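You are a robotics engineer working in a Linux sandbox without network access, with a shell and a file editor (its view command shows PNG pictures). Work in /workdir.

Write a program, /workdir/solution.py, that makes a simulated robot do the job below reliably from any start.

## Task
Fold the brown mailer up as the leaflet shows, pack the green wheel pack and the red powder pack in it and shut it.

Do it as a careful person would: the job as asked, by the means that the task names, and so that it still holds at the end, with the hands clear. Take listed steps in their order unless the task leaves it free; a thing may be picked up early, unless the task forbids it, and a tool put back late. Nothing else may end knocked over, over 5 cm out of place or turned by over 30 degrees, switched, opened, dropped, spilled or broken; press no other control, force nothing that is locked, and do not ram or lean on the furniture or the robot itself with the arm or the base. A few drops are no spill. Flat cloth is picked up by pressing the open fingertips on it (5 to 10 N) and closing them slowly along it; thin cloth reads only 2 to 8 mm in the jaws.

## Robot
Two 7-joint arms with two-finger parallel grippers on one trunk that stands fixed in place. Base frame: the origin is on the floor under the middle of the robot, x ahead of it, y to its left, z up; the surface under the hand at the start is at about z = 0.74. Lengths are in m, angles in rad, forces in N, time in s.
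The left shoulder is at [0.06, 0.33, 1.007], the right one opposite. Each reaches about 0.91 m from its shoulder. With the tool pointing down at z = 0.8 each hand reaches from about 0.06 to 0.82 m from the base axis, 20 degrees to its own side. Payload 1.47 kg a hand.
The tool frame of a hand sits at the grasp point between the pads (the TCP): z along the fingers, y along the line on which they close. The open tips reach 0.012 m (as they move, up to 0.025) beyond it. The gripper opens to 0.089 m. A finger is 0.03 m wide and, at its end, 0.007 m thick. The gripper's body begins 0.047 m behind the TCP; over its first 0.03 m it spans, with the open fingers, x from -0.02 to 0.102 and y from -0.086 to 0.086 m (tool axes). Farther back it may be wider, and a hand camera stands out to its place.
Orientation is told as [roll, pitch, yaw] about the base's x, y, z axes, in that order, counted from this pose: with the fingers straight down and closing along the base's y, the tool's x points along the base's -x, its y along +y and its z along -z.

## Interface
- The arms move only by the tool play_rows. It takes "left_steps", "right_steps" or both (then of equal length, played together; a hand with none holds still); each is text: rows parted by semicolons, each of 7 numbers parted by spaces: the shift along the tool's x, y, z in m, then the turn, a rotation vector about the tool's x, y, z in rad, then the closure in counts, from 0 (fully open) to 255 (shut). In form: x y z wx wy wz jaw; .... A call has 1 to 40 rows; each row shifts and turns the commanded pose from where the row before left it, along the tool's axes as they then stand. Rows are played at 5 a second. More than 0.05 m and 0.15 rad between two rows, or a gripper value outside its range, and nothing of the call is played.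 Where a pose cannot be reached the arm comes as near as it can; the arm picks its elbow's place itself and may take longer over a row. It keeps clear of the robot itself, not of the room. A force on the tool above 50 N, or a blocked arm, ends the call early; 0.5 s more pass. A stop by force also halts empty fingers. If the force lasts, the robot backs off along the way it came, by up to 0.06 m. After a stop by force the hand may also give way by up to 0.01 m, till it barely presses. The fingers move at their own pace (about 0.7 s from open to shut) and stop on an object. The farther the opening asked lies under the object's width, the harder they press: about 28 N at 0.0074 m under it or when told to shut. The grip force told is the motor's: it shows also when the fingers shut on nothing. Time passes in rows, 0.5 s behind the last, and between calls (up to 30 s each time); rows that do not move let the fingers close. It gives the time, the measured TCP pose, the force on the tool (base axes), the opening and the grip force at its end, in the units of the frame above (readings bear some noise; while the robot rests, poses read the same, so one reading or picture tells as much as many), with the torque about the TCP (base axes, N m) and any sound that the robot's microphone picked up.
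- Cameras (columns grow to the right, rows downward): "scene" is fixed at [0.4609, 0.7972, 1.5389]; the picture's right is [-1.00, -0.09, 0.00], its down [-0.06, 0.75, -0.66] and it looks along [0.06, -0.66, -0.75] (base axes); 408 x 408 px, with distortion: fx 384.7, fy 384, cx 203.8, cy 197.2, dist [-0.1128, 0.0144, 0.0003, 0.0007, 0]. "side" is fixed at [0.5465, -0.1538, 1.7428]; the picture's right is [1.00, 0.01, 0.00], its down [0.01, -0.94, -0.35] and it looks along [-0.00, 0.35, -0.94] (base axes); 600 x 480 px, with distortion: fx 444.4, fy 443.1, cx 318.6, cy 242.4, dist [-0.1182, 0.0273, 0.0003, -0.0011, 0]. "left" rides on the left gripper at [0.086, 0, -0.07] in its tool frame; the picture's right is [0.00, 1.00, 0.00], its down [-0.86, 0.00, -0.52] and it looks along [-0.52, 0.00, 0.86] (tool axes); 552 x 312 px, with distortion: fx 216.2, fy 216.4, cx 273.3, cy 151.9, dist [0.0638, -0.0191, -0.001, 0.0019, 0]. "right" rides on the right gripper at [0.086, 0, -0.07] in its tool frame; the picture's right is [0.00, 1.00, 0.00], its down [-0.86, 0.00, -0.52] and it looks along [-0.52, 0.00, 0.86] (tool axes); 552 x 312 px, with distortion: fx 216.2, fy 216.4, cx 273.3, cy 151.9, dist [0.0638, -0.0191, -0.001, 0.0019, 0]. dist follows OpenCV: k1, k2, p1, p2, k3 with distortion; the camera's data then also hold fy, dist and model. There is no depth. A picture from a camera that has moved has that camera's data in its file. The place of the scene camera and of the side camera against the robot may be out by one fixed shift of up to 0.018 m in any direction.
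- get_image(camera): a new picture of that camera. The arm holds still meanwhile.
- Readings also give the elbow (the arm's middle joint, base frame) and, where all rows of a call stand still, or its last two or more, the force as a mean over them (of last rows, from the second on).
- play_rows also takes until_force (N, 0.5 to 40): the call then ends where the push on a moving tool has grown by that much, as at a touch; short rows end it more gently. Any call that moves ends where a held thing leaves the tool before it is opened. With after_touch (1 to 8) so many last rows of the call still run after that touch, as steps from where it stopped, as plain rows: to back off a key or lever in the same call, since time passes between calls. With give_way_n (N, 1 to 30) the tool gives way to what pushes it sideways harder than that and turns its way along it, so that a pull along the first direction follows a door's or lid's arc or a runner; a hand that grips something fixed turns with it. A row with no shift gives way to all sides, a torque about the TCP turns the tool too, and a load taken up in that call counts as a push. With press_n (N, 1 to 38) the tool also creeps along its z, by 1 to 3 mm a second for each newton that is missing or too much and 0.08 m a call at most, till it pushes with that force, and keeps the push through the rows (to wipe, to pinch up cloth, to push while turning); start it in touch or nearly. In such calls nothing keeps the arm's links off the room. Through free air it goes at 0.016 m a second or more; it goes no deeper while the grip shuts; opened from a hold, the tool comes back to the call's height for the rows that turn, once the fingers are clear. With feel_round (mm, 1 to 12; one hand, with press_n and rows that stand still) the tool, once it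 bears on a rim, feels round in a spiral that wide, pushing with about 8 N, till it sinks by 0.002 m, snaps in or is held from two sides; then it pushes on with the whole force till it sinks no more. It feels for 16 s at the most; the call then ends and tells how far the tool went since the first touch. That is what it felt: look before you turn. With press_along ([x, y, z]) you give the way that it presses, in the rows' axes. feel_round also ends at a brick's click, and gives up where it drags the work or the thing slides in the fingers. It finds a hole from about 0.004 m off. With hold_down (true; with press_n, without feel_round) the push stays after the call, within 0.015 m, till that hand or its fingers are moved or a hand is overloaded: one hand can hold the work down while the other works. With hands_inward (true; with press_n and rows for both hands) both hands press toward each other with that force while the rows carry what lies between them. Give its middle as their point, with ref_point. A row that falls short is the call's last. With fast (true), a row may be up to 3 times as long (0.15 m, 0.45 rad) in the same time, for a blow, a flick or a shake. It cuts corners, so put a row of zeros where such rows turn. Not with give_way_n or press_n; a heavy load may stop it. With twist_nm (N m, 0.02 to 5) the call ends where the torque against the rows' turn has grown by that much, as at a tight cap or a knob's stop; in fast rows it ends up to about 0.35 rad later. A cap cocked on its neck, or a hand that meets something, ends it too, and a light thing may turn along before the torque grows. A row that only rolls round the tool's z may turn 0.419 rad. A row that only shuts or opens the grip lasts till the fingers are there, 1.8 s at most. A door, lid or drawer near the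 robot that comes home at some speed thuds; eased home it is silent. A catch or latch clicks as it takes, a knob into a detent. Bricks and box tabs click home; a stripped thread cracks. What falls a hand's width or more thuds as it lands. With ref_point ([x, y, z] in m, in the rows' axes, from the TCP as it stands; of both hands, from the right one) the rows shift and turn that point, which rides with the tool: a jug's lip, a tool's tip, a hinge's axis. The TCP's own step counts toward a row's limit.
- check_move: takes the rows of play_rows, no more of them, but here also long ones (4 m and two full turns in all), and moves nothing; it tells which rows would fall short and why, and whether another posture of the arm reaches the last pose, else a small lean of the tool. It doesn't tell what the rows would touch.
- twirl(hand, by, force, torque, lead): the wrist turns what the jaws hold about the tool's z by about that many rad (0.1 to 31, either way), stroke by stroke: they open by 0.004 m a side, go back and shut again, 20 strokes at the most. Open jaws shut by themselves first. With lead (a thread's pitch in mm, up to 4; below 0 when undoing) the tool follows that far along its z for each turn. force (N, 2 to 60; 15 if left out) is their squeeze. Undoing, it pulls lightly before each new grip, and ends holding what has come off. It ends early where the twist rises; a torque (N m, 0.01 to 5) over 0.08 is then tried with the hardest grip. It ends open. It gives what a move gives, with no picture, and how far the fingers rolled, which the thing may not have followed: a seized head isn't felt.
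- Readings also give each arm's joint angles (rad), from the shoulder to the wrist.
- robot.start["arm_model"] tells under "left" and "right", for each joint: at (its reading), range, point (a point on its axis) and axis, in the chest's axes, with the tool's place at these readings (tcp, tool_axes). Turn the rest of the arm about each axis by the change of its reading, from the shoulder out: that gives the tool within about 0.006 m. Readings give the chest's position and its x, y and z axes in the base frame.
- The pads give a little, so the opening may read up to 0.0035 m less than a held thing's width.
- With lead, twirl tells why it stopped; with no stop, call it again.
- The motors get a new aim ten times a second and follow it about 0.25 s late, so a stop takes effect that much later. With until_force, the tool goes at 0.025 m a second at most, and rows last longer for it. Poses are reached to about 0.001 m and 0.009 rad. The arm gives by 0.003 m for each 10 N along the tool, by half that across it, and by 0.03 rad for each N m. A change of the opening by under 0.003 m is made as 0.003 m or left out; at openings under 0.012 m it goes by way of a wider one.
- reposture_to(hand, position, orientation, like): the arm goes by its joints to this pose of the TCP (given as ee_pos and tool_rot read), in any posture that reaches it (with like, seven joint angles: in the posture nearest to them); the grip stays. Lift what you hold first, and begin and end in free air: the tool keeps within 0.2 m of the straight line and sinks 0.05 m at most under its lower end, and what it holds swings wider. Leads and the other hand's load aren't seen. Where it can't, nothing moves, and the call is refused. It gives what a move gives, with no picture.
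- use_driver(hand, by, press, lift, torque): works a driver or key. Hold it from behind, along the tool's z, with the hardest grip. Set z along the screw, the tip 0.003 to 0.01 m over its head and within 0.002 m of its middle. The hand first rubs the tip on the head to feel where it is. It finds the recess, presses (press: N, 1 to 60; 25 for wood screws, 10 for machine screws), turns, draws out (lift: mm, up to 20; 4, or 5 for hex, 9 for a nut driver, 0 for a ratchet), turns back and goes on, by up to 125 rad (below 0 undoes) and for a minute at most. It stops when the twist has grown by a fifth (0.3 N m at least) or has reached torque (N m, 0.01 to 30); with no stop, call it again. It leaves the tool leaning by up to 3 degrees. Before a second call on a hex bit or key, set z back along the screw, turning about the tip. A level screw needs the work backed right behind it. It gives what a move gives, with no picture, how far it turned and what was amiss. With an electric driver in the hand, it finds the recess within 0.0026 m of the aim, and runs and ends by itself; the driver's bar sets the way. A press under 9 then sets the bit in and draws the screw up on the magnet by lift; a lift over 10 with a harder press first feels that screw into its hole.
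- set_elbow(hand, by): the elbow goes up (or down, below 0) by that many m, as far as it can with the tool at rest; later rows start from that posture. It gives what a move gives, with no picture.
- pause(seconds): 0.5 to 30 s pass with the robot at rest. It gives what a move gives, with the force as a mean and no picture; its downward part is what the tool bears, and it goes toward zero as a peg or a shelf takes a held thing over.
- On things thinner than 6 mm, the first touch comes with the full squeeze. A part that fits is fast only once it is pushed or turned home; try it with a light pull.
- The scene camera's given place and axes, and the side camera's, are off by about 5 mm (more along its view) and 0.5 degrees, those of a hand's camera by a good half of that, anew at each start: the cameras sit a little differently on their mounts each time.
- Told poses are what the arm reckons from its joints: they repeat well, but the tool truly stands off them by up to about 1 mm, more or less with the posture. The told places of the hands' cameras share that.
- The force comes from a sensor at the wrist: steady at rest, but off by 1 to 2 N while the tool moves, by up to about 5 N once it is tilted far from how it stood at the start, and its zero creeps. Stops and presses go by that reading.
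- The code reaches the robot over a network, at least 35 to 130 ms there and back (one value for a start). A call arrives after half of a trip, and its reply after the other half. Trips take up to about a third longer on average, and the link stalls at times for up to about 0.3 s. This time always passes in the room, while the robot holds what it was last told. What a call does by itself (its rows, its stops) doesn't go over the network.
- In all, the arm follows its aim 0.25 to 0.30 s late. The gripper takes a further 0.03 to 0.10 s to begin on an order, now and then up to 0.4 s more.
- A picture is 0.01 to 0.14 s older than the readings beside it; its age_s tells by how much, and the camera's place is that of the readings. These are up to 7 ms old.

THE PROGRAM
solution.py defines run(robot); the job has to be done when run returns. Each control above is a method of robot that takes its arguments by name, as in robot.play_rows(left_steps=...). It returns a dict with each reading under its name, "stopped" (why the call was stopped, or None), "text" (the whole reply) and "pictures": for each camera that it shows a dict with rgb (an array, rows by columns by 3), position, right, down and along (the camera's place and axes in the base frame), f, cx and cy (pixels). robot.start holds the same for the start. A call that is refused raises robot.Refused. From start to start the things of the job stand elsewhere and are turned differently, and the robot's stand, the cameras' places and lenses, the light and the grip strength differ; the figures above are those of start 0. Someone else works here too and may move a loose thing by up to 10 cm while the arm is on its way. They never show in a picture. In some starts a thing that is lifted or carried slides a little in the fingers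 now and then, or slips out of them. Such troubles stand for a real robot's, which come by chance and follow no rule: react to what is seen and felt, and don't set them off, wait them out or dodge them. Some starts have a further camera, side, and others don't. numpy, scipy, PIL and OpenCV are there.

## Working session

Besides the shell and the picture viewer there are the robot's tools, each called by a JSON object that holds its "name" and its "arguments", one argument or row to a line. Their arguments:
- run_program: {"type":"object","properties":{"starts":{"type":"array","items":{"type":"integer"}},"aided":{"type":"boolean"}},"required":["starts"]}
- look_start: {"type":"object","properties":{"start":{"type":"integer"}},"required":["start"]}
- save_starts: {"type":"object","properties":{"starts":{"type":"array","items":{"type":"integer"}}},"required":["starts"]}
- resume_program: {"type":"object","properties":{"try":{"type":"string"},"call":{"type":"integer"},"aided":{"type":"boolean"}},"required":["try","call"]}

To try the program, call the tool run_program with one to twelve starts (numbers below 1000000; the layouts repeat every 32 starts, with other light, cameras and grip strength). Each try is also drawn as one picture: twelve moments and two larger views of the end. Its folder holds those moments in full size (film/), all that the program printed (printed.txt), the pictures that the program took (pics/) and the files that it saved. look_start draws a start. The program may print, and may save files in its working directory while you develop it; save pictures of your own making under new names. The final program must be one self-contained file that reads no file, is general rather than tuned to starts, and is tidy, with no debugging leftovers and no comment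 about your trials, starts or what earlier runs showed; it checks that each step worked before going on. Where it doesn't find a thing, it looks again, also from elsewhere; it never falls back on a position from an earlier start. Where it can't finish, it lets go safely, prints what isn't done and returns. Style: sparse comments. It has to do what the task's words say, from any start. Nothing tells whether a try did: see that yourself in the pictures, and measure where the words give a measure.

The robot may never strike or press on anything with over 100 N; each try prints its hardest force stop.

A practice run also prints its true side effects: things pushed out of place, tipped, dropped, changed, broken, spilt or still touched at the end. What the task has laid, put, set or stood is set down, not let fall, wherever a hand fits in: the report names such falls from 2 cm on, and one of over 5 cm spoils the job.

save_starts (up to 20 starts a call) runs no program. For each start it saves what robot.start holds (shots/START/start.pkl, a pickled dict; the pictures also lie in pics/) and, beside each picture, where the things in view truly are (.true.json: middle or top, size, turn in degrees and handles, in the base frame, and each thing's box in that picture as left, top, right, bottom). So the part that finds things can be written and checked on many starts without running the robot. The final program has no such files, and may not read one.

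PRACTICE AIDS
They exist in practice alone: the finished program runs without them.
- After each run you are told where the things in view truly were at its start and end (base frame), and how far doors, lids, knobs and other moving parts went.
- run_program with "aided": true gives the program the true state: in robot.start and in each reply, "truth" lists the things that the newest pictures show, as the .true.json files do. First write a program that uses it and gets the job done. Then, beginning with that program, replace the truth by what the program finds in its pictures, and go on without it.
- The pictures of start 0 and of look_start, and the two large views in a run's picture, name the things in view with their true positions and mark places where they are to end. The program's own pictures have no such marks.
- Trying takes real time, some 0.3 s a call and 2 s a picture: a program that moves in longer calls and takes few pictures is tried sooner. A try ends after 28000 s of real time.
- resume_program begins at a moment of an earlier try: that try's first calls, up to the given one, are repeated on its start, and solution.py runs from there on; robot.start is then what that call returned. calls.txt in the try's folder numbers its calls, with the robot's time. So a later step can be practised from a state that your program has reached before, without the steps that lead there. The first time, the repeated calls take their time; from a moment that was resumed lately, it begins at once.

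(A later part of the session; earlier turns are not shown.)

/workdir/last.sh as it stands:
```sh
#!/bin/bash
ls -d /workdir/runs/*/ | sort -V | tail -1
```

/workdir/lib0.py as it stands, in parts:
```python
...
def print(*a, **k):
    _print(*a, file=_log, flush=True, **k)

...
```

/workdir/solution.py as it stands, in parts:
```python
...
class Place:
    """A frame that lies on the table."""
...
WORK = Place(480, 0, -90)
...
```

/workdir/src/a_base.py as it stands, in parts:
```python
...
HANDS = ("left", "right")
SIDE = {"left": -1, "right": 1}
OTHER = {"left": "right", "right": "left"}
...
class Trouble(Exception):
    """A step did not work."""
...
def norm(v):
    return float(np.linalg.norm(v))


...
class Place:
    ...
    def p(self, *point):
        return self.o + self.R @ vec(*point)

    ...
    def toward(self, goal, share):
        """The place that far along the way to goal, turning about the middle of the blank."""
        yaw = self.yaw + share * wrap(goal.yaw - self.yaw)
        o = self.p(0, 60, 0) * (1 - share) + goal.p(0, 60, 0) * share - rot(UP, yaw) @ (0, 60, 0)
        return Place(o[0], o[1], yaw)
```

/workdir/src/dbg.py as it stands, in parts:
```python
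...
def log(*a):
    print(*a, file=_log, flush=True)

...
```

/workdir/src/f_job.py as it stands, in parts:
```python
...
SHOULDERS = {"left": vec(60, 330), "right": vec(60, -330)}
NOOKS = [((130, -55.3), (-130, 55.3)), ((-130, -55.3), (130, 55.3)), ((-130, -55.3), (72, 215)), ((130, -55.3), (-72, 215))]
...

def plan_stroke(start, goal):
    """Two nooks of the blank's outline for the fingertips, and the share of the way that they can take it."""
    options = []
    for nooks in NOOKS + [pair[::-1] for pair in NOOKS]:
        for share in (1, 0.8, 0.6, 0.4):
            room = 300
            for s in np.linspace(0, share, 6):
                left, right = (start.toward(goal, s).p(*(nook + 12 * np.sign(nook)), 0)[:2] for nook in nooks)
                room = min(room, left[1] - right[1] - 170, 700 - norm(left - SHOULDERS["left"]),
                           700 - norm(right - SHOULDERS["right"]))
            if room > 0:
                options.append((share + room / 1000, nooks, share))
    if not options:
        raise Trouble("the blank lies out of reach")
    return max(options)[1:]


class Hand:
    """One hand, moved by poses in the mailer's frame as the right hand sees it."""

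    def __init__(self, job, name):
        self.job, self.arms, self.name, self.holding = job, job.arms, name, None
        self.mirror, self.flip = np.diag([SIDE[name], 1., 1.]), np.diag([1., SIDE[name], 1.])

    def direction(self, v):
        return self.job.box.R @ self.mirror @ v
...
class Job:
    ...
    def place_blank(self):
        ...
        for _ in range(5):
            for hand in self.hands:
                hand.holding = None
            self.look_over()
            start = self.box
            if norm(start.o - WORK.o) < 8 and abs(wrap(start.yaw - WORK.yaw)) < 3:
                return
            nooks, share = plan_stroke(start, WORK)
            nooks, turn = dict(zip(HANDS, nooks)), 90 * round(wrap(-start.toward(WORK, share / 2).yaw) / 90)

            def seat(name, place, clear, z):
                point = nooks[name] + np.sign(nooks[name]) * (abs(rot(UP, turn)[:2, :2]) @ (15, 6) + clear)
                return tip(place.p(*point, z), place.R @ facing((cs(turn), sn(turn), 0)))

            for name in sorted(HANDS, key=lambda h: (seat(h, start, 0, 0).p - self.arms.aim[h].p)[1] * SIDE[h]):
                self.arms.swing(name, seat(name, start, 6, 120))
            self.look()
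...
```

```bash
        return self.reply[hand + "_joint angles"][6]

    def rows(self""")
open('b_arms.py','w').write(s)
s=open('dbg.py').read()
s=s.replace('"picture")) and','"picture", "left joints", "right joints")) and')
s+='''

def tips(job, hands=None):
    out = ""
    for h in hands or job.hands:
        out += " %s%s F%s" % (h.name[0], tip_of(h.pose()), h.mirror @ job.box.R.T @ job.arms.force(h.name))
        if .5 < h.opening() < 87: out += " w%.1f" % h.opening()
    return out

def true_text(spy, job):
    T = true_state(spy.things)
    if not T: return "-"
    e = job.box.local(vec(T["x"], T["y"], TABLE))
    return "e(%.1f %.1f %.1f)%s " % (-e[0], -e[1], wrap(job.state["yaw"] - T["yaw"]), " TILT%d" % T["tilt"] if T["tilt"] > 1 else "") + " ".join(
        "%s%.0f" % (short(k), T[k]) for k in PANELS if k in T and abs(T[k]) > 1.5)

def pack_text(spy, job):
    return " ".join("%s%s y%.0f%s" % (t["name"][0], job.box.local(np.array(t["centre"]) * 1000), wrap(t["yaw"] - job.box.yaw), " TILT%d" % t["tilt"] if t["tilt"] > 2 else "") for t in spy.things if "pack" in t["name"])

def instrument(job, spy, looks):
    look, view, play = job.look, job.view, job.arms.play
    def view2(name):
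        v = view(name); c, _, r = spy.pics[-1]
        v.record = dict(call=c, hand=name, pic=r["pictures"][name], truth=r.get("truth"), colour=v.table_colour,
                        hidden=[p for h in HANDS for p in arm_solids(job.arms.pose(h), job.arms.elbow(h))]); job.seen.append(v)
        return v
    def look2(*hands, **k):
        before = job.state.copy(); job.seen = []
        try: return look(*hands, **k)
        finally:
            views = job.seen; T = true_state(spy.things)
            looks.append(dict(before=dict(before), after=dict(job.state), views=[v.record for v in views], args=k))
            est = " ".join("%s%.0f%s" % (short(n), job.state[n], "/%.0f" % T[n] if n in T else "") for n in PANELS
                           if n in (k.get("changed") or {}) or (n in T and abs(job.state[n] - T[n]) > 4) or (n in ("front", "back") and job.state[n] > 5))
            log(" L%d c%d t%.0f %s ag%.2f/%d at(%.0f %.0f %.0f) %s | %s" % (len(looks) - 1, spy.calls, job.arms.reply["t"], "".join(v.hand[0] for v in views), *agreement(views, job.state),
                job.state["x"], job.state["y"], job.state["yaw"], true_text(spy, job).split(")")[0] + ")" + (" TILT" if T.get("tilt", 0) > 1 else ""), est))
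    def play2(ways, *a, **k):
        try: return play(ways, *a, **k)
        finally: log("   . c%d t%.0f n%d%s%s | %s" % (spy.calls, job.arms.reply["t"], max(len(w) for w in ways.values()), " STOP" if job.arms.reply["stopped"] else "", tips(job), true_text(spy, job)))
    job.seen = []; job.look, job.view, job.arms.play = look2, view2, play2

def snapshot(job):
    return dict(state=dict(job.state), colours=job.colours, packs={h: p and (*p.o[:2], p.yaw) for h, p in job.packs.items()}, aim={h: tuple(a) for h, a in job.arms.aim.items()},
                holding=[next((k for k, v in globals().items() if k.startswith("HOLD_") and v is h.holding), h.holding) for h in job.hands], reply={k: v for k, v in job.arms.reply.items() if k != "pictures"})

def debug_run(robot, resume=None, last=99, retry=False):
    """resume: (run folder, step index)"""
    first = 0; spy = Spy(robot); start = robot.start
    if resume:
        first = resume[1]; saved = pickle.load(open(f"/workdir/runs/{resume[0]}/job{first}.pkl", "rb"))
        start = spy.start = saved["start"]; spy.calls = saved["calls"]
    job = Job(spy); looks = []
    if resume:
        job.state.update(saved["state"]); job.colours = saved["colours"]; job.packs = {h: p and Place(*p) for h, p in saved["packs"].items()}
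        job.arms.aim = {h: Pose(*a) for h, a in saved["aim"].items()}; job.arms.reply = saved["reply"]
        for h, k in zip(job.hands, saved["holding"]): h.holding = globals().get(k, k) if k else None
    instrument(job, spy, looks); summary = "done"
    try:
        for i, (name, step) in list(enumerate(job.plan()))[first:last + 1]:
            pickle.dump(dict(snapshot(job), start={k: v for k, v in start.items() if k != "pictures"}, calls=spy.calls), open(f"job{i}.pkl", "wb"))
            log("== %d %s c%d t%.0f %s" % (i, name, spy.calls, job.arms.reply["t"], pack_text(spy, job)))
            job.do(step) if retry else step()
        pickle.dump(dict(snapshot(job), start={k: v for k, v in start.items() if k != "pictures"}, calls=spy.calls), open(f"job{i + 1}.pkl", "wb"))
    except Exception as e:
        summary = "FAIL %d %s: %s" % (i, name, str(e)[:200])
        log("".join(traceback.format_tb(e.__traceback__)[1:-1]) if isinstance(e, Trouble) else traceback.format_exc())
        spy.get_image(camera="scene")
    log("== END c%d t%.0f %s | %s %s" % (spy.calls, job.arms.reply["t"], summary, true_text(spy, job), pack_text(spy, job)))
    pickle.dump(looks, open("looks.pkl", "wb"))
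'''
open('dbg.py','w').write(s)
EOF
cd /workdir && cat > b.sh <<'EOF'
#!/bin/bash
# b.sh "args of debug_run"
cd /workdir; cat src/[a-g]_*.py src/dbg.py > solution.py; printf "\n\ndef run(robot):\n    debug_run(robot, $1)\n" >> solution.py; python3 -c "import solution"
EOF
chmod +x b.sh; ./b.sh; cat > t8.py <<'EOF'
import json,pickle
from solution import *
class J(Job):
    def __init__(s): pass
j=J()
for n in range(32):
    T={t['name']:t for t in json.load(open(f'shots/{n}/pics/000_scene.true.json'))['things']}
    m=T['brown mailer']; B=Place(m['centre'][0]*1000,m['centre'][1]*1000,m['yaw']); way=[B.toward(WORK,s) for s in np.linspace(0,1,16)]
    out='%d '%n; b=B
    for k in range(4):
        nk,sh=plan_stroke(b,WORK); out+='%.1f '%sh; b=b.toward(WORK,sh)
        if sh==1: break
    rim=rim_points(defaultdict(float)); xs=[(rim@p.R.T+p.o)[:,0] for p in way]; out+='x%d>%d..%d>%d '%(xs[0].min(),np.min(xs),xs[0].max(),np.max(xs))
    for name in HANDS:
        spot=np.array([*np.array(T[PACKS[name].name]['centre'][:2])*1000,TABLE]); r=(j.room(spot,way[1:]),j.room(spot,[WORK]))
        out+='| %d %d '%r
        if r[0]<62 or r[1]<85:
            spots = [vec(x, -SIDE[name] * y, TABLE) for x in range(470, 700, 20) for y in range(240, 460, 20)]
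            p=min(spots, key=lambda p: norm(p - spot) + 20 * max(0, 95 - j.room(p, way))); out+='PARK%s->%s'%(spot[:2],p[:2])
    print(out)
EOF
python3 t8.py
```

```text
0 1.0 x348>348..767>773 | 113 276 | 5 5 PARK[ 479. -151.]->[ 470. -320.]
1 0.4 1.0 x409>326..824>826 | 41 119 PARK[588. 316.]->[590. 380.]| 39 97 PARK[ 618. -249.]->[ 650. -300.]
2 0.4 1.0 x280>272..700>758 | 112 196 | 9 37 PARK[ 566. -211.]->[ 590. -300.]
3 1.0 x399>363..819>819 | 183 229 | 58 58 PARK[ 584. -229.]->[ 610. -260.]
4 1.0 x412>363..828>828 | 90 122 | 69 71 PARK[ 570. -270.]->[ 570. -300.]
5 0.4 1.0 x399>323..816>821 | 95 144 | 58 131 PARK[ 620. -305.]->[ 630. -340.]
6 1.0 x334>334..754>767 | 92 92 | 115 147 
7 1.0 x389>363..804>804 | 113 247 | 95 95 
8 1.0 x397>363..814>814 | 138 158 | 107 119 
9 1.0 x326>326..742>759 | 134 167 | 52 52 PARK[ 556. -257.]->[ 570. -300.]
10 1.0 x329>329..748>759 | 71 83 PARK[590. 267.]->[590. 300.]| 133 133 
11 0.4 1.0 x319>300..739>778 | 104 142 | 118 176 Traceback (most recent call last):
  File "/workdir/t8.py", line 11, in <module>
    nk,sh=plan_stroke(b,WORK); out+='%.1f '%sh; b=b.toward(WORK,sh)
          ~~~~~~~~~~~^^^^^^^^
  File "/workdir/solution.py", line 757, in plan_stroke
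    raise Trouble("the blank lies out of reach")
solution.Trouble: the blank lies out of reach
```

```bash
cd /workdir && python3 - <<'EOF'
s=open('src/f_job.py').read()
a=s.index("def plan_stroke"); b=s.index("class Hand")
s=s[:a]+'''def elbow_room(points):
    """By how much both hands could be farther out, and nearer to the other arm, over these points of the table."""
    room = []
    for name in HANDS:
        own, other = points[name][:2] - SHOULDERS[name], points[OTHER[name]][:2] - SHOULDERS[name]
        arm = np.linspace((0, 0), own, 20)
        beside = SIDE[name] * (own[0] * other[1] - own[1] * other[0])
        room += [700 - norm(own), np.linalg.norm(arm - other, axis=1).min() - 200, beside]
    return min(room)


def plan_stroke(start, goal):
    """A nook of the blank's outline for each hand, and the share of the way that they can take it."""
    options = []
    for pair in NOOKS + [pair[::-1] for pair in NOOKS]:
        nooks = dict(zip(HANDS, np.array(pair)))
        for share in (1, 0.8, 0.6, 0.4, 0.2):
            room = min(elbow_room({h: start.toward(goal, s).p(*(n + 12 * np.sign(n)), 0) for h, n in nooks.items()})
                       for s in np.linspace(0, share, 6))
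            if room > 0:
                options.append((share + room / 1000, nooks, share))
    if not options:
        raise Trouble("the blank lies out of reach")
    return max(options, key=lambda option: option[0])[1:]


'''+s[b:]
s=s.replace("nooks, turn = dict(zip(HANDS, nooks)), 90 *","turn = 90 *")
open('src/f_job.py','w').write(s)
EOF
./b.sh; sed -i "s/out+='%.1f '%sh;/out+='%.1f%s '%(sh,np.abs(list(nk.values()))[:,1].astype(int));/" t8.py; python3 t8.py
```

```text
0 1.0[55 55] x348>348..767>773 | 113 276 | 5 5 PARK[ 479. -151.]->[ 470. -320.]
1 0.4[215  55] 1.0[55 55] x409>326..824>826 | 41 119 PARK[588. 316.]->[590. 380.]| 39 97 PARK[ 618. -249.]->[ 650. -300.]
2 0.4[215  55] 1.0[215  55] x280>272..700>758 | 112 196 | 9 37 PARK[ 566. -211.]->[ 590. -300.]
3 1.0[55 55] x399>363..819>819 | 183 229 | 58 58 PARK[ 584. -229.]->[ 610. -260.]
4 1.0[55 55] x412>363..828>828 | 90 122 | 69 71 PARK[ 570. -270.]->[ 570. -300.]
5 0.4[ 55 215] 1.0[ 55 215] x399>323..816>821 | 95 144 | 58 131 PARK[ 620. -305.]->[ 630. -340.]
6 1.0[55 55] x334>334..754>767 | 92 92 | 115 147 
7 1.0[55 55] x389>363..804>804 | 113 247 | 95 95 
8 1.0[55 55] x397>363..814>814 | 138 158 | 107 119 
9 1.0[55 55] x326>326..742>759 | 134 167 | 52 52 PARK[ 556. -257.]->[ 570. -300.]
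10 1.0[55 55] x329>329..748>759 | 71 83 PARK[590. 267.]->[590. 300.]| 133 133 
11 0.4[215  55] 1.0[215  55] x319>300..739>778 | 104 142 | 118 176 Traceback (most recent call last):
  File "/workdir/t8.py", line 11, in <module>
    nk,sh=plan_stroke(b,WORK); out+='%.1f%s '%(sh,np.abs(list(nk.values()))[:,1].astype(int)); b=b.toward(WORK,sh)
          ~~~~~~~~~~~^^^^^^^^
  File "/workdir/solution.py", line 766, in plan_stroke
    raise Trouble("the blank lies out of reach")
solution.Trouble: the blank lies out of reach
```

```bash
cd /workdir && cat > t9.py <<'EOF'
from solution import *
B=Place(592,-53,175)
for pair in NOOKS + [pair[::-1] for pair in NOOKS]:
    nooks = dict(zip(HANDS, np.array(pair)))
    print(pair,[int(elbow_room({h: B.toward(WORK, s).p(*(n + 12 * np.sign(n)), 0) for h, n in nooks.items()})) for s in (0,.2,.4,.6,.8,1)],[B.p(*n,0)[:2] for n in nooks.values()])
EOF
python3 t9.py
```

```text
((130, -55.3), (-130, 55.3)) [-19362, -80414, -128061, -158614, -170386, -163698] [array([467.3,  13.4]), array([ 716.7, -119.4])]
((-130, -55.3), (130, 55.3)) [-23451, 22, 102, 114, 114, 113] [array([726.3,  -9.2]), array([457.7, -96.8])]
((-130, -55.3), (72, 215)) [-54, 22, 102, 109, 56, 7] [array([726.3,  -9.2]), array([ 501.5, -260.9])]
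((130, -55.3), (-72, 215)) [102, -15624, -89270, -150659, -194746, -218619] [array([467.3,  13.4]), array([ 645. , -273.5])]
((-130, 55.3), (130, -55.3)) [-159622, -122949, -77522, -26788, 90, 113] [array([ 716.7, -119.4]), array([467.3,  13.4])]
((130, 55.3), (-130, -55.3)) [-171017, -188198, -184462, -161695, -146509, -163697] [array([457.7, -96.8]), array([726.3,  -9.2])]
((72, 215), (-130, -55.3)) [-268126, -251292, -212590, -218626, -227407, -218619] [array([ 501.5, -260.9]), array([726.3,  -9.2])]
((-72, 215), (130, -55.3)) [-195128, -176095, -141615, -94233, -37470, 7] [array([ 645. , -273.5]), array([467.3,  13.4])]
```

```bash
cd /workdir && python3 - <<'EOF'
s=open('src/f_job.py').read()
a=s.index("    room = []\n"); b=s.index("def plan_stroke")
s=s[:a]+'''    left, right = (np.linspace(SHOULDERS[h], points[h][:2], 20) for h in HANDS)
    return min(700 - norm(left[-1] - left[0]), 700 - norm(right[-1] - right[0]),
               np.linalg.norm(left[:, None] - right, axis=2).min() - 200)


'''+s[b:]
open('src/f_job.py','w').write(s)
EOF
./b.sh;  python3 t8.py | tail -n +12
```

```text
11 0.6[215  55] 1.0[55 55] x319>300..739>778 | 104 142 | 118 176 
12 0.4[ 55 215] 1.0[55 55] x372>330..811>811 | 19 54 PARK[582. 219.]->[590. 300.]| 84 200 
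13 1.0[55 55] x380>363..796>796 | 166 203 | 42 61 PARK[ 588. -227.]->[ 610. -280.]
14 1.0[55 55] x396>363..815>815 | 152 238 | 92 92 
15 1.0[55 55] x465>363..885>885 | 93 121 | 114 220 
16 1.0[55 55] x362>362..777>777 | 118 132 | 76 76 PARK[ 504. -293.]->[ 510. -320.]
17 1.0[55 55] x420>363..826>826 | 128 208 | 70 91 
18 1.0[55 55] x461>363..860>860 | 80 165 | 102 120 
19 1.0[55 55] x384>363..801>801 | 147 236 | 47 63 PARK[ 589. -230.]->[ 630. -260.]
20 1.0[55 55] x368>363..781>781 | 203 236 | 11 11 PARK[ 541. -193.]->[ 610. -260.]
21 1.0[55 55] x459>363..869>869 | 92 216 | 140 140 
22 1.0[55 55] x408>363..825>825 | 124 211 | 45 45 PARK[ 555. -249.]->[ 570. -300.]
23 1.0[55 55] x393>363..812>812 | 251 252 | 29 36 PARK[ 545. -245.]->[ 550. -320.]
24 1.0[ 55 215] x356>306..787>787 | 153 235 | 6 6 PARK[ 534. -215.]->[ 610. -260.]
25 1.0[55 55] x348>348..763>779 | 53 109 PARK[638. 235.]->[650. 280.]| 106 150 
26 1.0[55 55] x427>363..847>847 | 118 247 | 50 50 PARK[ 643. -176.]->[ 650. -240.]
27 1.0[55 55] x375>363..792>792 | 65 165 | 3 12 PARK[ 541. -198.]->[ 610. -260.]
28 1.0[55 55] x386>363..804>805 | 119 163 | 42 42 PARK[ 570. -218.]->[ 610. -260.]
29 1.0[55 55] x417>363..837>837 | 100 133 | 46 46 PARK[ 538. -259.]->[ 570. -300.]
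30 1.0[55 55] x401>363..817>817 | 70 125 | 80 80 PARK[ 559. -287.]->[ 570. -300.]
31 1.0[55 55] x341>317..778>778 | 81 120 | 93 141 
```

{"name": "run_program", "arguments": {
  "starts": [20],
  "aided": true
}}

```text
start 20: the program ran to its end; ended at 177 s after 82 calls; force stops 0; side effects: none; picture: runs/052_start20/film.png
truly, at the start (base frame, m): brown mailer middle [0.499, 0.034, 0.741], turned -101.0 degrees; green wheel pack middle [0.536, 0.452, 0.75], turned -69.0 degrees; brown mailer inside top [0.503, 0.033, 0.743], turned -101.0 degrees; red powder pack middle [0.541, -0.193, 0.749], turned -101.0 degrees; brown mailer left inner wall middle [0.533, 0.215, 0.741], turned to 0.0 degrees (shut 90.0, open 0.0); brown mailer right inner wall middle [0.465, -0.147, 0.741], turned to 0.0 degrees (shut 90.0, open 0.0); brown mailer right wall top middle [0.472, -0.113, 0.741], turned to 0.0 degrees (shut 90.0, open 0.0); brown mailer left wall top middle [0.527, 0.181, 0.741], turned to 0.0 degrees (shut 90.0, open 0.0); brown mailer right outer wall middle [0.478, -0.079, 0.741], turned to -0.0 degrees (shut 90.0, open 0.0); brown mailer left front ear middle [0.435, 0.151, 0.741], turned to -0.0 degrees (shut 90.0, open 0.0); brown mailer right front ear middle [0.397, -0.053, 0.741], turned to -0.0 degrees (shut 90.0, open 0.0); brown mailer left outer wall middle [0.52, 0.147, 0.741], turned to -0.0 degrees (shut 90.0, open 0.0); brown mailer right back ear middle [0.563, -0.084, 0.741], turned to 0.0 degrees (shut 90.0, open 0.0); brown mailer front wall middle [0.415, 0.049, 0.741], turned to 0.0 degrees (shut 90.0, open 0.0); brown mailer left back ear middle [0.601, 0.12, 0.741], turned to 0.0 degrees (shut 90.0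, open 0.0); brown mailer back wall middle [0.583, 0.018, 0.741], turned to -0.0 degrees (shut 90.0, open 0.0)
truly, at the end (base frame, m): brown mailer middle [0.487, 0.002, 0.742], turned -89.0 degrees; green wheel pack middle [0.536, 0.452, 0.75], turned -69.0 degrees; brown mailer inside top [0.491, 0.002, 0.743], turned -89.0 degrees; red powder pack middle [0.61, -0.261, 0.749], turned -99.0 degrees; brown mailer right lid wing middle [0.658, -0.091, 0.742], turned to 0.2 degrees (shut 90.0, open 0.0); brown mailer tuck flap middle [0.737, 0.005, 0.743], turned to 0.0 degrees (shut 90.0, open 0.0); brown mailer lid middle [0.657, 0.004, 0.742], turned to 0.4 degrees (shut 90.0, open 0.0); brown mailer right back ear middle [0.573, -0.101, 0.742], turned to 0.1 degrees (shut 90.0, open 0.0); brown mailer left front ear middle [0.427, 0.105, 0.771], turned to -1.1 degrees (shut 90.0, open 0.0); brown mailer back wall middle [0.573, 0.003, 0.741], turned to 0.0 degrees (shut 90.0, open 0.0); brown mailer left outer wall middle [0.486, 0.117, 0.742], turned to 0.0 degrees (shut 90.0, open 0.0); brown mailer left wall top middle [0.486, 0.152, 0.742], turned to -0.0 degrees (shut 90.0, open 0.0); brown mailer left inner wall middle [0.485, 0.186, 0.742], turned to -0.0 degrees (shut 90.0, open 0.0); mailer leaflet middle [0.894, 0.003, 0.873], turned -92.0 degrees; brown mailer left lid wing middle [0.656, 0.099, 0.742], turned to 0.0 degrees (shut 90.0, open 0.0); brown mailer front wall middle [0.429, 0.001, 0.772], turned to 81.8 degrees (shut 90.0, open 0.0)
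truly, parts that move: brown mailer left inner wall turns from 90 (shut) to 0 (open) degrees: 0 at the start, 0 to 0 on the way, -0 at the end; brown mailer right inner wall turns from 90 (shut) to 0 (open) degrees: 0 at the start, 0 to 0 on the way, -0 at the end; brown mailer right wall top turns from 90 (shut) to 0 (open) degrees: 0 at the start, 0 to 0 on the way, -0 at the end; brown mailer left wall top turns from 90 (shut) to 0 (open) degrees: 0 at the start, 0 to 0 on the way, -0 at the end; brown mailer right outer wall turns from 90 (shut) to 0 (open) degrees: -0 at the start, -0 to 0.1 on the way, 0 at the end; brown mailer left front ear turns from 90 (shut) to 0 (open) degrees: -0 at the start, -5.5 to -0 on the way, -1.1 at the end; brown mailer right front ear turns from 90 (shut) to 0 (open) degrees: -0 at the start, -5.5 to -0 on the way, -1.1 at the end; brown mailer left outer wall turns from 90 (shut) to 0 (open) degrees: -0 at the start, -0 to -0 on the way, 0 at the end
```

```bash
cd /workdir && cat > lg.sh <<'EOF'
#!/bin/bash
# lg.sh [run-prefix] : log without the per-move lines
d=${1:+$(ls -d /workdir/runs/$1*/)}; d=${d:-$(/workdir/last.sh)}
for x in $d; do echo "#### $x"; grep -v '^   \. ' $x/log.txt | cut -c1-220; done
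EOF
./lg.sh
```

```text
#### /workdir/runs/052_start20/
== 0 find the blank c0 t0 g[536. 452.  10.] y-69 r[ 541. -193.    9.] y-101
== 1 clear the packs away c14 t23 g[-418.6  -38.8   10. ] y31 r[214.9  82.5   9. ] y-1
== 2 place the blank c30 t58 g[-418.6  -38.8   10. ] y31 r[269.3 162.6   9. ] y1
 L0 c34 t66 lr ag0.98/458 at(499 33 -100) e(0.6 -0.3 0.2) | 
 L1 c38 t72 lr ag0.98/218 at(499 33 -100) e(0.6 -0.3 0.2) | 
 L2 c47 t90 lr ag0.96/425 at(482 3 -92) e(0.6 -0.5 0.1) | 
== 3 raise the front wall c47 t90 g[-449.9   41.8   10. ] y23 r[260.9 134.8   9. ] y-7
 L3 c57 t105 r ag0.98/211 at(483 3 -92) e(0.0 -0.4 0.1) | 
 L4 c64 t118 r ag0.92/103 at(487 2 -90) e(-0.2 -0.3 0.3) | F24/25
 L5 c69 t149 r ag0.94/171 at(488 1 -89) e(1.1 -0.4 0.2) | F82/82
== 4 raise the back wall c69 t149 g[-450.6   55.8   10. ] y20 r[263.5 118.1   9. ] y-10
 L6 c70 t149 r ag0.97/180 at(487 1 -89) e(0.3 -0.7 0.2) | F82/82
 L7 c81 t176 l ag0.96/195 at(487 1 -89) e(0.5 -0.5 0.2) | F82/82 B0/0 L0/0
  File "solution.py", line 1034, in raise_back
    self.lift_back()
    ~~~~~~~~~~~~~~^^
  File "solution.py", line 1030, in lift_back
    self.check("back", 15)
    ~~~~~~~~~~^^^^^^^^^^^^

== END c82 t176 FAIL 4 raise the back wall: the back stands at 0 degrees | e(0.5 -0.5 0.2) F82 g[-449.8   56.1   10. ] y20 r[264.3 118.9   9. ] y-10
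```

```bash
cd /workdir && ls && wc -l src/*.py && cat src/a_base.py src/b_arms.py
```

```text
b.sh
camlib.py
coll.py
exp
geo.py
kin.py
last.sh
leaf.py
lg.sh
lib0.py
mk.sh
model.py
mont.py
pics
poses.pkl
rect.py
runs
shots
solution.py
src
start0
steps.py
steps_050.py
summ.py
t1.py
t2.py
t3.py
t4.py
t5.py
t6.py
t7.py
t8.py
t9.py
tab.py
v
vc.py
vd.py
ve.py
vt.py
   90 src/a_base.py
  159 src/b_arms.py
   70 src/c_model.py
  221 src/d_vision.py
  118 src/dbg.py
  192 src/e_paths.py
  568 src/f_job.py
 1418 total
"""Folds a roll-end tuck-top mailer from its flat blank, packs two packs in it and shuts it.

Lengths are in mm and angles in degrees. The mailer's own frame lies under the middle of
its floor, with x toward the right side wall, y toward the lid and z up.
"""
from collections import defaultdict, namedtuple

import cv2
import numpy as np
from numpy.lib.stride_tricks import sliding_window_view
from scipy.spatial.transform import Rotation

HANDS = ("left", "right")
SIDE = {"left": -1, "right": 1}
OTHER = {"left": "right", "right": "left"}
TABLE = 740.0
OPEN = 88.8
X, Y, UP = np.eye(3)

Pose = namedtuple("Pose", "p R gap")
ramp = np.interp


class Trouble(Exception):
    """A step did not work."""


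def sn(a):
    return np.sin(np.radians(a))


def cs(a):
    return np.cos(np.radians(a))


def wrap(a):
    return (a + 180) % 360 - 180


def norm(v):
    return float(np.linalg.norm(v))


def vec(*values):
    return np.array(values, float)


def rot(axis, a):
    return cv2.Rodrigues(np.asarray(axis, float) * np.radians(a))[0]


def rotvec(R):
    return Rotation.from_matrix(R).as_rotvec()


def facing(direction):
    """Tool axes with the fingers down and the camera toward a level direction."""
    x = np.asarray(direction, float) / norm(direction)
    return np.column_stack([x, np.cross(-UP, x), -UP])


def shifted(pose, by):
    return pose._replace(p=pose.p + by)


def reach(gap):
    """How far the fingertips stand beyond the TCP at this opening."""
    return np.sqrt(55 ** 2 - (gap / 2 - 9.3) ** 2) - 30


class Place:
    """A frame that lies on the table."""

    def __init__(self, x, y, yaw):
        self.o, self.yaw, self.R = vec(x, y, TABLE), yaw, rot(UP, yaw)

    def p(self, *point):
        return self.o + self.R @ vec(*point)

    def v(self, *direction):
        return self.R @ vec(*direction)

    def local(self, point):
        return (point - self.o) @ self.R

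    def toward(self, goal, share):
        """The place that far along the way to goal, turning about the middle of the blank."""
        yaw = self.yaw + share * wrap(goal.yaw - self.yaw)
        o = self.p(0, 60, 0) * (1 - share) + goal.p(0, 60, 0) * share - rot(UP, yaw) @ (0, 60, 0)
        return Place(o[0], o[1], yaw)


# ---------------------------------------------------------------- the arms

HOME_AXES = np.diag([-1., 1., -1.])


class Chain:
    """An arm's kinematics, to choose the posture in which it takes a pose."""

    def __init__(self, start, hand):
        model, chest = start["arm_model"][hand], np.array(start["chest position"])
        self.zero, self.limits = np.array(model["at"]), np.array(model["range"])
        self.points, self.tcp = (np.array(model["point"]) + chest) * 1000, (np.array(model["tcp"]) + chest) * 1000
        self.axes = [np.array(axis) / norm(axis) for axis in model["axis"]]
        self.tool = Rotation.from_matrix(np.array(model["tool_axes"]).T).as_matrix()

    def forward(self, joints):
        R, t, points, axes = np.eye(3), np.zeros(3), [], []
        for axis, point, change in zip(self.axes, self.points, joints - self.zero):
            points.append(R @ point + t)
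            axes.append(R @ axis)
            turn = rot(axis, np.degrees(change))
            R, t = R @ turn, t + R @ (point - turn @ point)
        return R @ self.tcp + t, R @ self.tool, np.array(points), np.array(axes)

    def inverse(self, pose, joints):
        for _ in range(40):
            p, R, points, axes = self.forward(joints)
            error = np.r_[pose.p - p, 300 * cv2.Rodrigues(pose.R @ R.T)[0].ravel()]
            if norm(error) < 0.1:
                break
            J = np.vstack([np.cross(axes, p - points).T, 300 * axes.T])
            step = J.T @ np.linalg.solve(J @ J.T + 100 * np.eye(6), error)
            joints = np.clip(joints + step * min(1, 0.25 / abs(step).max()), *self.limits.T)
        return joints, norm(error)

    def posture(self, pose, wrists=(-2, 0, 2)):
        """Joint angles with the elbow up, and what is then left of the way to the pose."""
        out = pose.p - self.points[0]
        results = []
        for wrist in wrists:
            joints = vec(np.arctan2(out[1], out[0]) * np.sign(self.axes[0][2]), 0.2, 0, 1.7, 0, 1.2, wrist)
            for _ in range(6):
                joints, error = self.inverse(pose, joints * (1, 1, 0.3, 1, 1, 1, 1))
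            results.append((joints, error))
        return min(results, key=lambda r: r[1] + abs(r[0]) @ (0, 0, 1, 0, 0.3, 0, 0.1))


class Arms:
    """Moves by poses in the base frame."""

    def __init__(self, robot):
        self.robot, self.reply = robot, robot.start
        self.chains = {hand: Chain(robot.start, hand) for hand in HANDS}
        self.aim = {hand: self.pose(hand) for hand in HANDS}

    def pose(self, hand):
        R = Rotation.from_euler("xyz", self.reply[hand + "_tool_rot"]).as_matrix() @ HOME_AXES
        return Pose(np.array(self.reply[hand + "_ee_pos"]) * 1000, R, self.reply[hand + "_grip_width"] * 1000)

    def force(self, hand):
        return np.array(self.reply[hand + "_force"], float)

    def elbow(self, hand):
        return np.array(self.reply[hand + "_elbow"]) * 1000

    def wrist(self, hand):
        return self.reply[hand + "_joint angles"][6]

    def rows(self, hand, poses):
        before, rows = self.aim[hand], []
        for pose in poses:
            numbers = *(pose.p - before.p) @ before.R / 1000, *rotvec(before.R.T @ pose.R)
            closure = int(np.clip(round(255 * (1 - pose.gap / OPEN)), 0, 255))
            rows.append(" ".join(f"{v:.6f}" for v in numbers) + f" {closure}")
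            before = pose
        return "; ".join(rows)

    def divided(self, hand, poses, step):
        before, way = self.aim[hand], []
        for pose in poses:
            turn = np.degrees(rotvec(before.R.T @ pose.R))
            n = max(1, int(np.ceil(max(norm(pose.p - before.p) / step, norm(turn) / 8.02) - 1e-6)))
            way += [Pose(before.p + (pose.p - before.p) * i / n, before.R @ rot(turn, i / n), pose.gap)
                    for i in range(1, n + 1)]
            before = pose
        return way

    def play(self, ways, step=40, **options):
        """Moves the hands through their poses. Tells whether they were stopped on the way."""
        ways = {hand: self.divided(hand, poses, step) for hand, poses in ways.items()}
        length = max(map(len, ways.values()))
        ways = {hand: way + way[-1:] * (length - len(way)) for hand, way in ways.items()}
        for i in range(0, length, 40):
            self.reply = self.robot.play_rows(
                **{hand + "_steps": self.rows(hand, way[i:i + 40]) for hand, way in ways.items()}, **options)
            stopped, short = self.reply["stopped"], "short by" in self.reply["text"]
            for hand, way in ways.items():
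                aim, now = way[i:i + 40][-1], self.pose(hand)
                if stopped or short or "press_n" in options:
                    aim = now._replace(gap=aim.gap)
                elif norm(self.force(hand)) < 1.5:
                    aim = Pose(aim.p + 0.4 * (now.p - aim.p), aim.R @ rot(np.degrees(rotvec(aim.R.T @ now.R)), 0.3),
                               aim.gap)
                self.aim[hand] = aim
            if stopped and "held thing" in stopped:
                done = max(min(range(i, min(length, i + 40)), key=lambda k: norm(way[k].p - self.aim[hand].p))
                           for hand, way in ways.items())
                return self.play({hand: way[done:] for hand, way in ways.items()}, step, **options)
            if short:
                raise Trouble("a pose was out of reach")
            if stopped and "until_force" not in options:
                raise Trouble(f"the arm was stopped ({stopped})")
            if stopped:
                return True
        return False

    def move(self, hand, *poses, **options):
        return self.play({hand: poses}, **options)

    def shift(self, hand, by, **options):
        return self.move(hand, shifted(self.aim[hand], by), **options)

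    def grip(self, hand, gap):
        self.move(hand, *[self.aim[hand]._replace(gap=gap)] * 3)

    def swing(self, hand, pose, wrists=(-2, 0, 2)):
        """Goes to a pose in free air by the joints, so that the wrist may unwind."""
        joints, _ = self.chains[hand].posture(pose, wrists)
        angles = Rotation.from_matrix(pose.R @ HOME_AXES.T).as_euler("xyz")
        self.reply = self.robot.reposture_to(hand=hand, position=(pose.p / 1000).tolist(),
                                             orientation=angles.tolist(), like=joints.tolist())
        if self.reply["stopped"]:
            self.aim[hand] = self.pose(hand)._replace(gap=self.aim[hand].gap)
            raise Trouble(f"the arm was stopped ({self.reply['stopped']})")
        self.aim[hand] = pose._replace(gap=self.aim[hand].gap)

    def touch(self, hand, depth, force=2.5):
        return self.shift(hand, -depth * UP, until_force=force, step=2)

    def pushing(self, hand, force, direction):
        return dict(press_n=force, press_along=(direction @ self.aim[hand].R).tolist())

    def hold_down(self, hand, force):
        """Presses straight down and keeps the push, with no load to the side."""
        unloaded = self.force(hand)
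        if not self.touch(hand, 20):
            raise Trouble("nothing was felt under the hand")
        sideways = np.zeros(3)
        for rows in (7, 4, 4, 4):
            self.move(hand, *[shifted(self.aim[hand], sideways / 4)] * rows, hold_down=True,
                      **self.pushing(hand, force, -UP))
            sideways = (self.force(hand) - unloaded) * (1, 1, 0)
            if norm(sideways) < 1.5:
                break

    def wait(self, seconds):
        self.reply = self.robot.pause(seconds=seconds)
```

```bash
cd /workdir && cat src/e_paths.py
```

```text
# ---------------------------------------------------------------- paths
# They are told for the right hand in the mailer's frame; the left hand mirrors them.

def tool(camera, out=0, forward=0):
    """Tool axes. The camera stands behind (0), inside (90), in front (180) or outside (-90); the wrist leans."""
    return rot(X, forward) @ rot(Y, out) @ facing((-sn(camera), cs(camera), 0))


def tip(point, R, gap=0, offset=(0, 0, 0)):
    """The pose that puts the middle of the fingertips, or a point offset from it, at point."""
    return Pose(vec(*point) - R @ (vec(*offset) + (0, 0, reach(gap))), R, gap)


def tip_of(pose, offset=(0, 0, 0)):
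    return pose.p + pose.R @ (vec(*offset) + (0, 0, reach(pose.gap)))


def steps(*marks):
    """Values from mark to mark: first, step, next mark, step, ..., last."""
    spans = zip(marks[::2], marks[1::2], marks[2::2])
    return [v for a, step, b in spans for v in np.arange(a, b - step / 100, step)] + [marks[-1]]


REST = tip((130, -20, 190), tool(-90, 4))
ASIDE = (270, -20, 170)

Hold = namedtuple("Hold", "point R gap force")
HOLD_MIDDLE = Hold((5, 15, 3), tool(-90, 18, -5), 0, 22)
HOLD_FLAP = Hold((170, 0, 3), tool(-90, 10), 64, 20)
HOLD_FLOOR = Hold((35, 0, 3), tool(-90, 6), 0, 20)
HOLD_WALL = Hold((87, -8, 65), tool(-90, 8, 3), 0, 18)
HOLD_TRAY = Hold((94, 0, 63), tool(-90, 22), 0, 22)


def pad(outward, point, lean, roll=0, yaw=0, along=0, up=0):
    """The outer finger's pad of the open hand at a panel's edge, which faces outward."""
    edge = np.cross(UP, outward)
    R = rot(UP, -yaw) @ rot(edge, lean) @ rot(outward, -roll) @ facing(edge)
    return tip(point, R, 50, (-along, 25, -up))


def pry_path(outward, edge, length, top):
    """One corner of the pad lifts the edge by friction, then the other corner gets under it."""
    def arc(z):
        return z * UP - outward * (length - np.sqrt(length ** 2 - z ** 2))

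    way = [pad(outward, edge + arc(z), ramp(z, [2, 13], [6, 16]), ramp(z, [2, 13], [0, 18]), 5, 14)
           for z in steps(1.3, 1.3, 13)]
    way += [pad(outward, edge + arc(13), 16, 18, yaw, 14) for yaw in (3.3, 1.5)]
    low = tip_of(way[-1], (14, 25, -6)) - arc(9)
    way += [pad(outward, low + arc(9), 16, 18, yaw, -14, 6) for yaw in (-0.7, -3)]
    return way + [pad(outward, low + arc(z), ramp(z, [9, 20], [16, 30]), ramp(z, [12, top], [18, 6]), -3, -14, 6)
                  for z in np.arange(10.4, top + 0.1, 1.45)]


def on_panel(crease, outward, angle, distance):
    """A point of the outer face of a panel that is folded up by angle."""
    return (outward * (crease + distance * cs(angle) + 1.5 * sn(angle))
            + UP * (1.5 + distance * sn(angle) - 1.5 * cs(angle)))


def front_pose(angle):
    across = X * ramp(angle, [30, 90], [43, 58])
    if angle <= 60:
        return pad(-Y, across + on_panel(54, -Y, angle, 62.7), 30, up=ramp(angle, [30, 45], [6, 9]))
    return pad(-Y, across + on_panel(54, -Y, angle, 53.7), 30)


def flap_pose(angle):
    if angle <= 60:
        return pad(X, on_panel(83.3, X, angle, 130), 30, up=ramp(angle, [15, 40], [6, 13]))
    return pad(X, on_panel(83.3, X, angle, 117), 30)


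WING_NORMAL = vec(0.34, 0.94, 0) / norm((0.34, 0.94))
WING_CORNER = (-15, -5.5, 0)
WING_EDGE = vec(78.7, 212.9, 0.6)


def wing_tool(yaw, back=0, roll=0):
    return rot(UP, yaw) @ rot(np.cross(UP, WING_NORMAL), back) @ rot(WING_NORMAL, roll) @ facing(WING_NORMAL)


def wing_edge_pose(edge, wall, lid, R, below=0, into=0):
    """A fingertip's corner at the wing's far edge, with the back wall and the lid folded by these angles."""
    x, y, z = edge
    return tip((x, 54 + 63 * cs(wall) + (y - 117) * cs(wall + lid) - into,
                z + 63 * sn(wall) + (y - 117) * sn(wall + lid) - below), R, 0, WING_CORNER)


def back_pose(edge, wall, lid, below=None, into=None):
    angle = wall + lid
    R = wing_tool(ramp(angle, [30, 70], [-4, 15]), ramp(angle, [40, 90], [15, 5]), 32)
    return wing_edge_pose(edge, wall, lid, R, ramp(angle, [50, 90], [0, 8]) if below is None else below,
                          ramp(angle, [16, 30], [0.7, 0]) if into is None else into)


def behind(point, normal, R):
    """The shut fingers' inner edge pushing on a face with that normal."""
    return tip(point, R, 0, (-15, -6 * np.clip(4 * normal @ R[:, 1], -1, 1), 0))


def ear_pose(end, wall, angle, clear=0):
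    """end is 1 for the back ear and -1 for the front ear; wall is the fold of the wall that it hangs on."""
    if end > 0:
        R = tool(-90, ramp(angle, [30, 100], [35, 18]), ramp(angle, [10, 55], [0, 15]))
    else:
        R = tool(-90, 18, ramp(angle, [60, 120], [0, -6]))
    upward, inward = vec(0, end * cs(wall), sn(wall)), vec(0, -end * sn(wall), cs(wall))
    along, normal = X * cs(angle) + inward * sn(angle), X * sn(angle) - inward * cs(angle)
    return behind(vec(80, end * 54, 1.5) + upward * ramp(angle, [30, 100], [24 + 2 * end, 17])
                  + along * ramp(angle, [60, 100, 140], [34, 36, 38]) + normal * (1.5 + clear), normal, R)


def lead(x, z, out, gap, yaw=0):
    """The inner finger's pad at the side wall, the other finger outside it."""
    return tip((x, -12, z), tool(180 + yaw, out, 7), gap, (0, gap / 2, 0))


def upright_pose(angle):
    return lead(92.3 + 132 * cs(angle), ramp(angle, [30, 60, 80, 90], [56, 104, 114, 113]), 8, 66,
                ramp(angle, [40, 80], [-22, 0]))


def roll_pose(angle):
    """The inner finger rolls the inner wall over the outer one, which the other finger backs."""
    distance = ramp(angle, [0, 60, 90, 135, 158, 180], [42, 52, 55, 53, 58, 51])
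    x = 83.3 - 6.7 * sn(angle / 2) - distance * sn(angle) + 1.5 * cs(angle) + ramp(angle, [80, 100], [6, 0])
    z = (64.5 + 6.7 * cs(angle / 2) + distance * cs(angle) + 1.5 * sn(angle)
         + ramp(angle, [0, 60, 120, 180], [0, 2, 2, 0]))
    gap = ramp(angle, [90, 150, 160, 180], [4, 6, 5, -1]) + 86 - x if angle >= 90 else 66
    return lead(x, z, ramp(angle, [105, 155, 160, 180], [9, -7, -7, 3]), gap)


def span(z, gap, y=0):
    """A fingertip on the top edge of each ear."""
    return tip((83, y, z), tool(-90), gap)


PACK_LEAN = 15


def put_pose(pack, x, z, gap):
    point = x, ramp(z, [15, 60, 100], [3, -3, -15]), z
    return tip(point, tool(180, 0, PACK_LEAN), pack.width)._replace(gap=gap)


def pinch_pose(z, gap, y=-54):
    return tip((32, y, z), tool(-90, 18))._replace(gap=gap)


def wing_pose(angle, clear=0):
    R = tool(-90, ramp(angle, [30, 100], [25, 15]), ramp(angle, [10, 55, 110, 156], [0, 14, 14, 25]))
    along, normal = vec(cs(angle), -sn(angle), 0), vec(sn(angle), cs(angle), 0)
    crease = vec(72, ramp(angle, [0, 24, 90, 150], [56, 50, 53, 60]), 114)
    return behind(crease + 42 * along + normal * (1.5 + clear), normal, R)


def on_lid(ajar, distance):
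    """(y, z) of a point on the outside of the lid, which stands ajar by that angle."""
    return vec(54 - distance * cs(ajar) + 1.5 * sn(ajar), 64.5 + distance * sn(ajar) + 1.5 * cs(ajar))


def on_tuck(ajar, fold, distance):
    a = ajar - fold
    return vec(54 - 105 * cs(ajar) - distance * cs(a) + 1.5 * sn(a), 64.5 + 105 * sn(ajar) + distance * sn(a) + 1.5 * cs(a))


def heel(point, lean=0):
    """The back edge of the shut fingertips at (y, z)."""
    return tip((8, *point), tool(0, 8, lean), 0, (15, 0, 0))


def tuck_edge_pose(fold):
    ajar = ramp(fold, [44, 64, 78, 88, 98, 115, 132], [3, 11, 20, 30, 39, 44, 48])
    return heel(on_tuck(ajar, fold, 57) - (0, 10), ramp(fold, [90, 132], [0, 10]))


def astride(front, back):
    """One fingertip at each of two points (y, z)."""
    d = back - front
    return tip((5, *front), tool(-90, 18, np.degrees(np.arctan2(d[1], d[0]))), norm(d), (15, norm(d) / 2, 0))


def squeeze_pose(ajar, fold):
    return astride(on_tuck(ajar, fold, 34), on_lid(ajar, 70))


def shut_pose(ajar):
    return astride(on_lid(ajar, 70) + (-66, ramp(ajar, [0, 24], [4, -12])), on_lid(ajar, 70))
```

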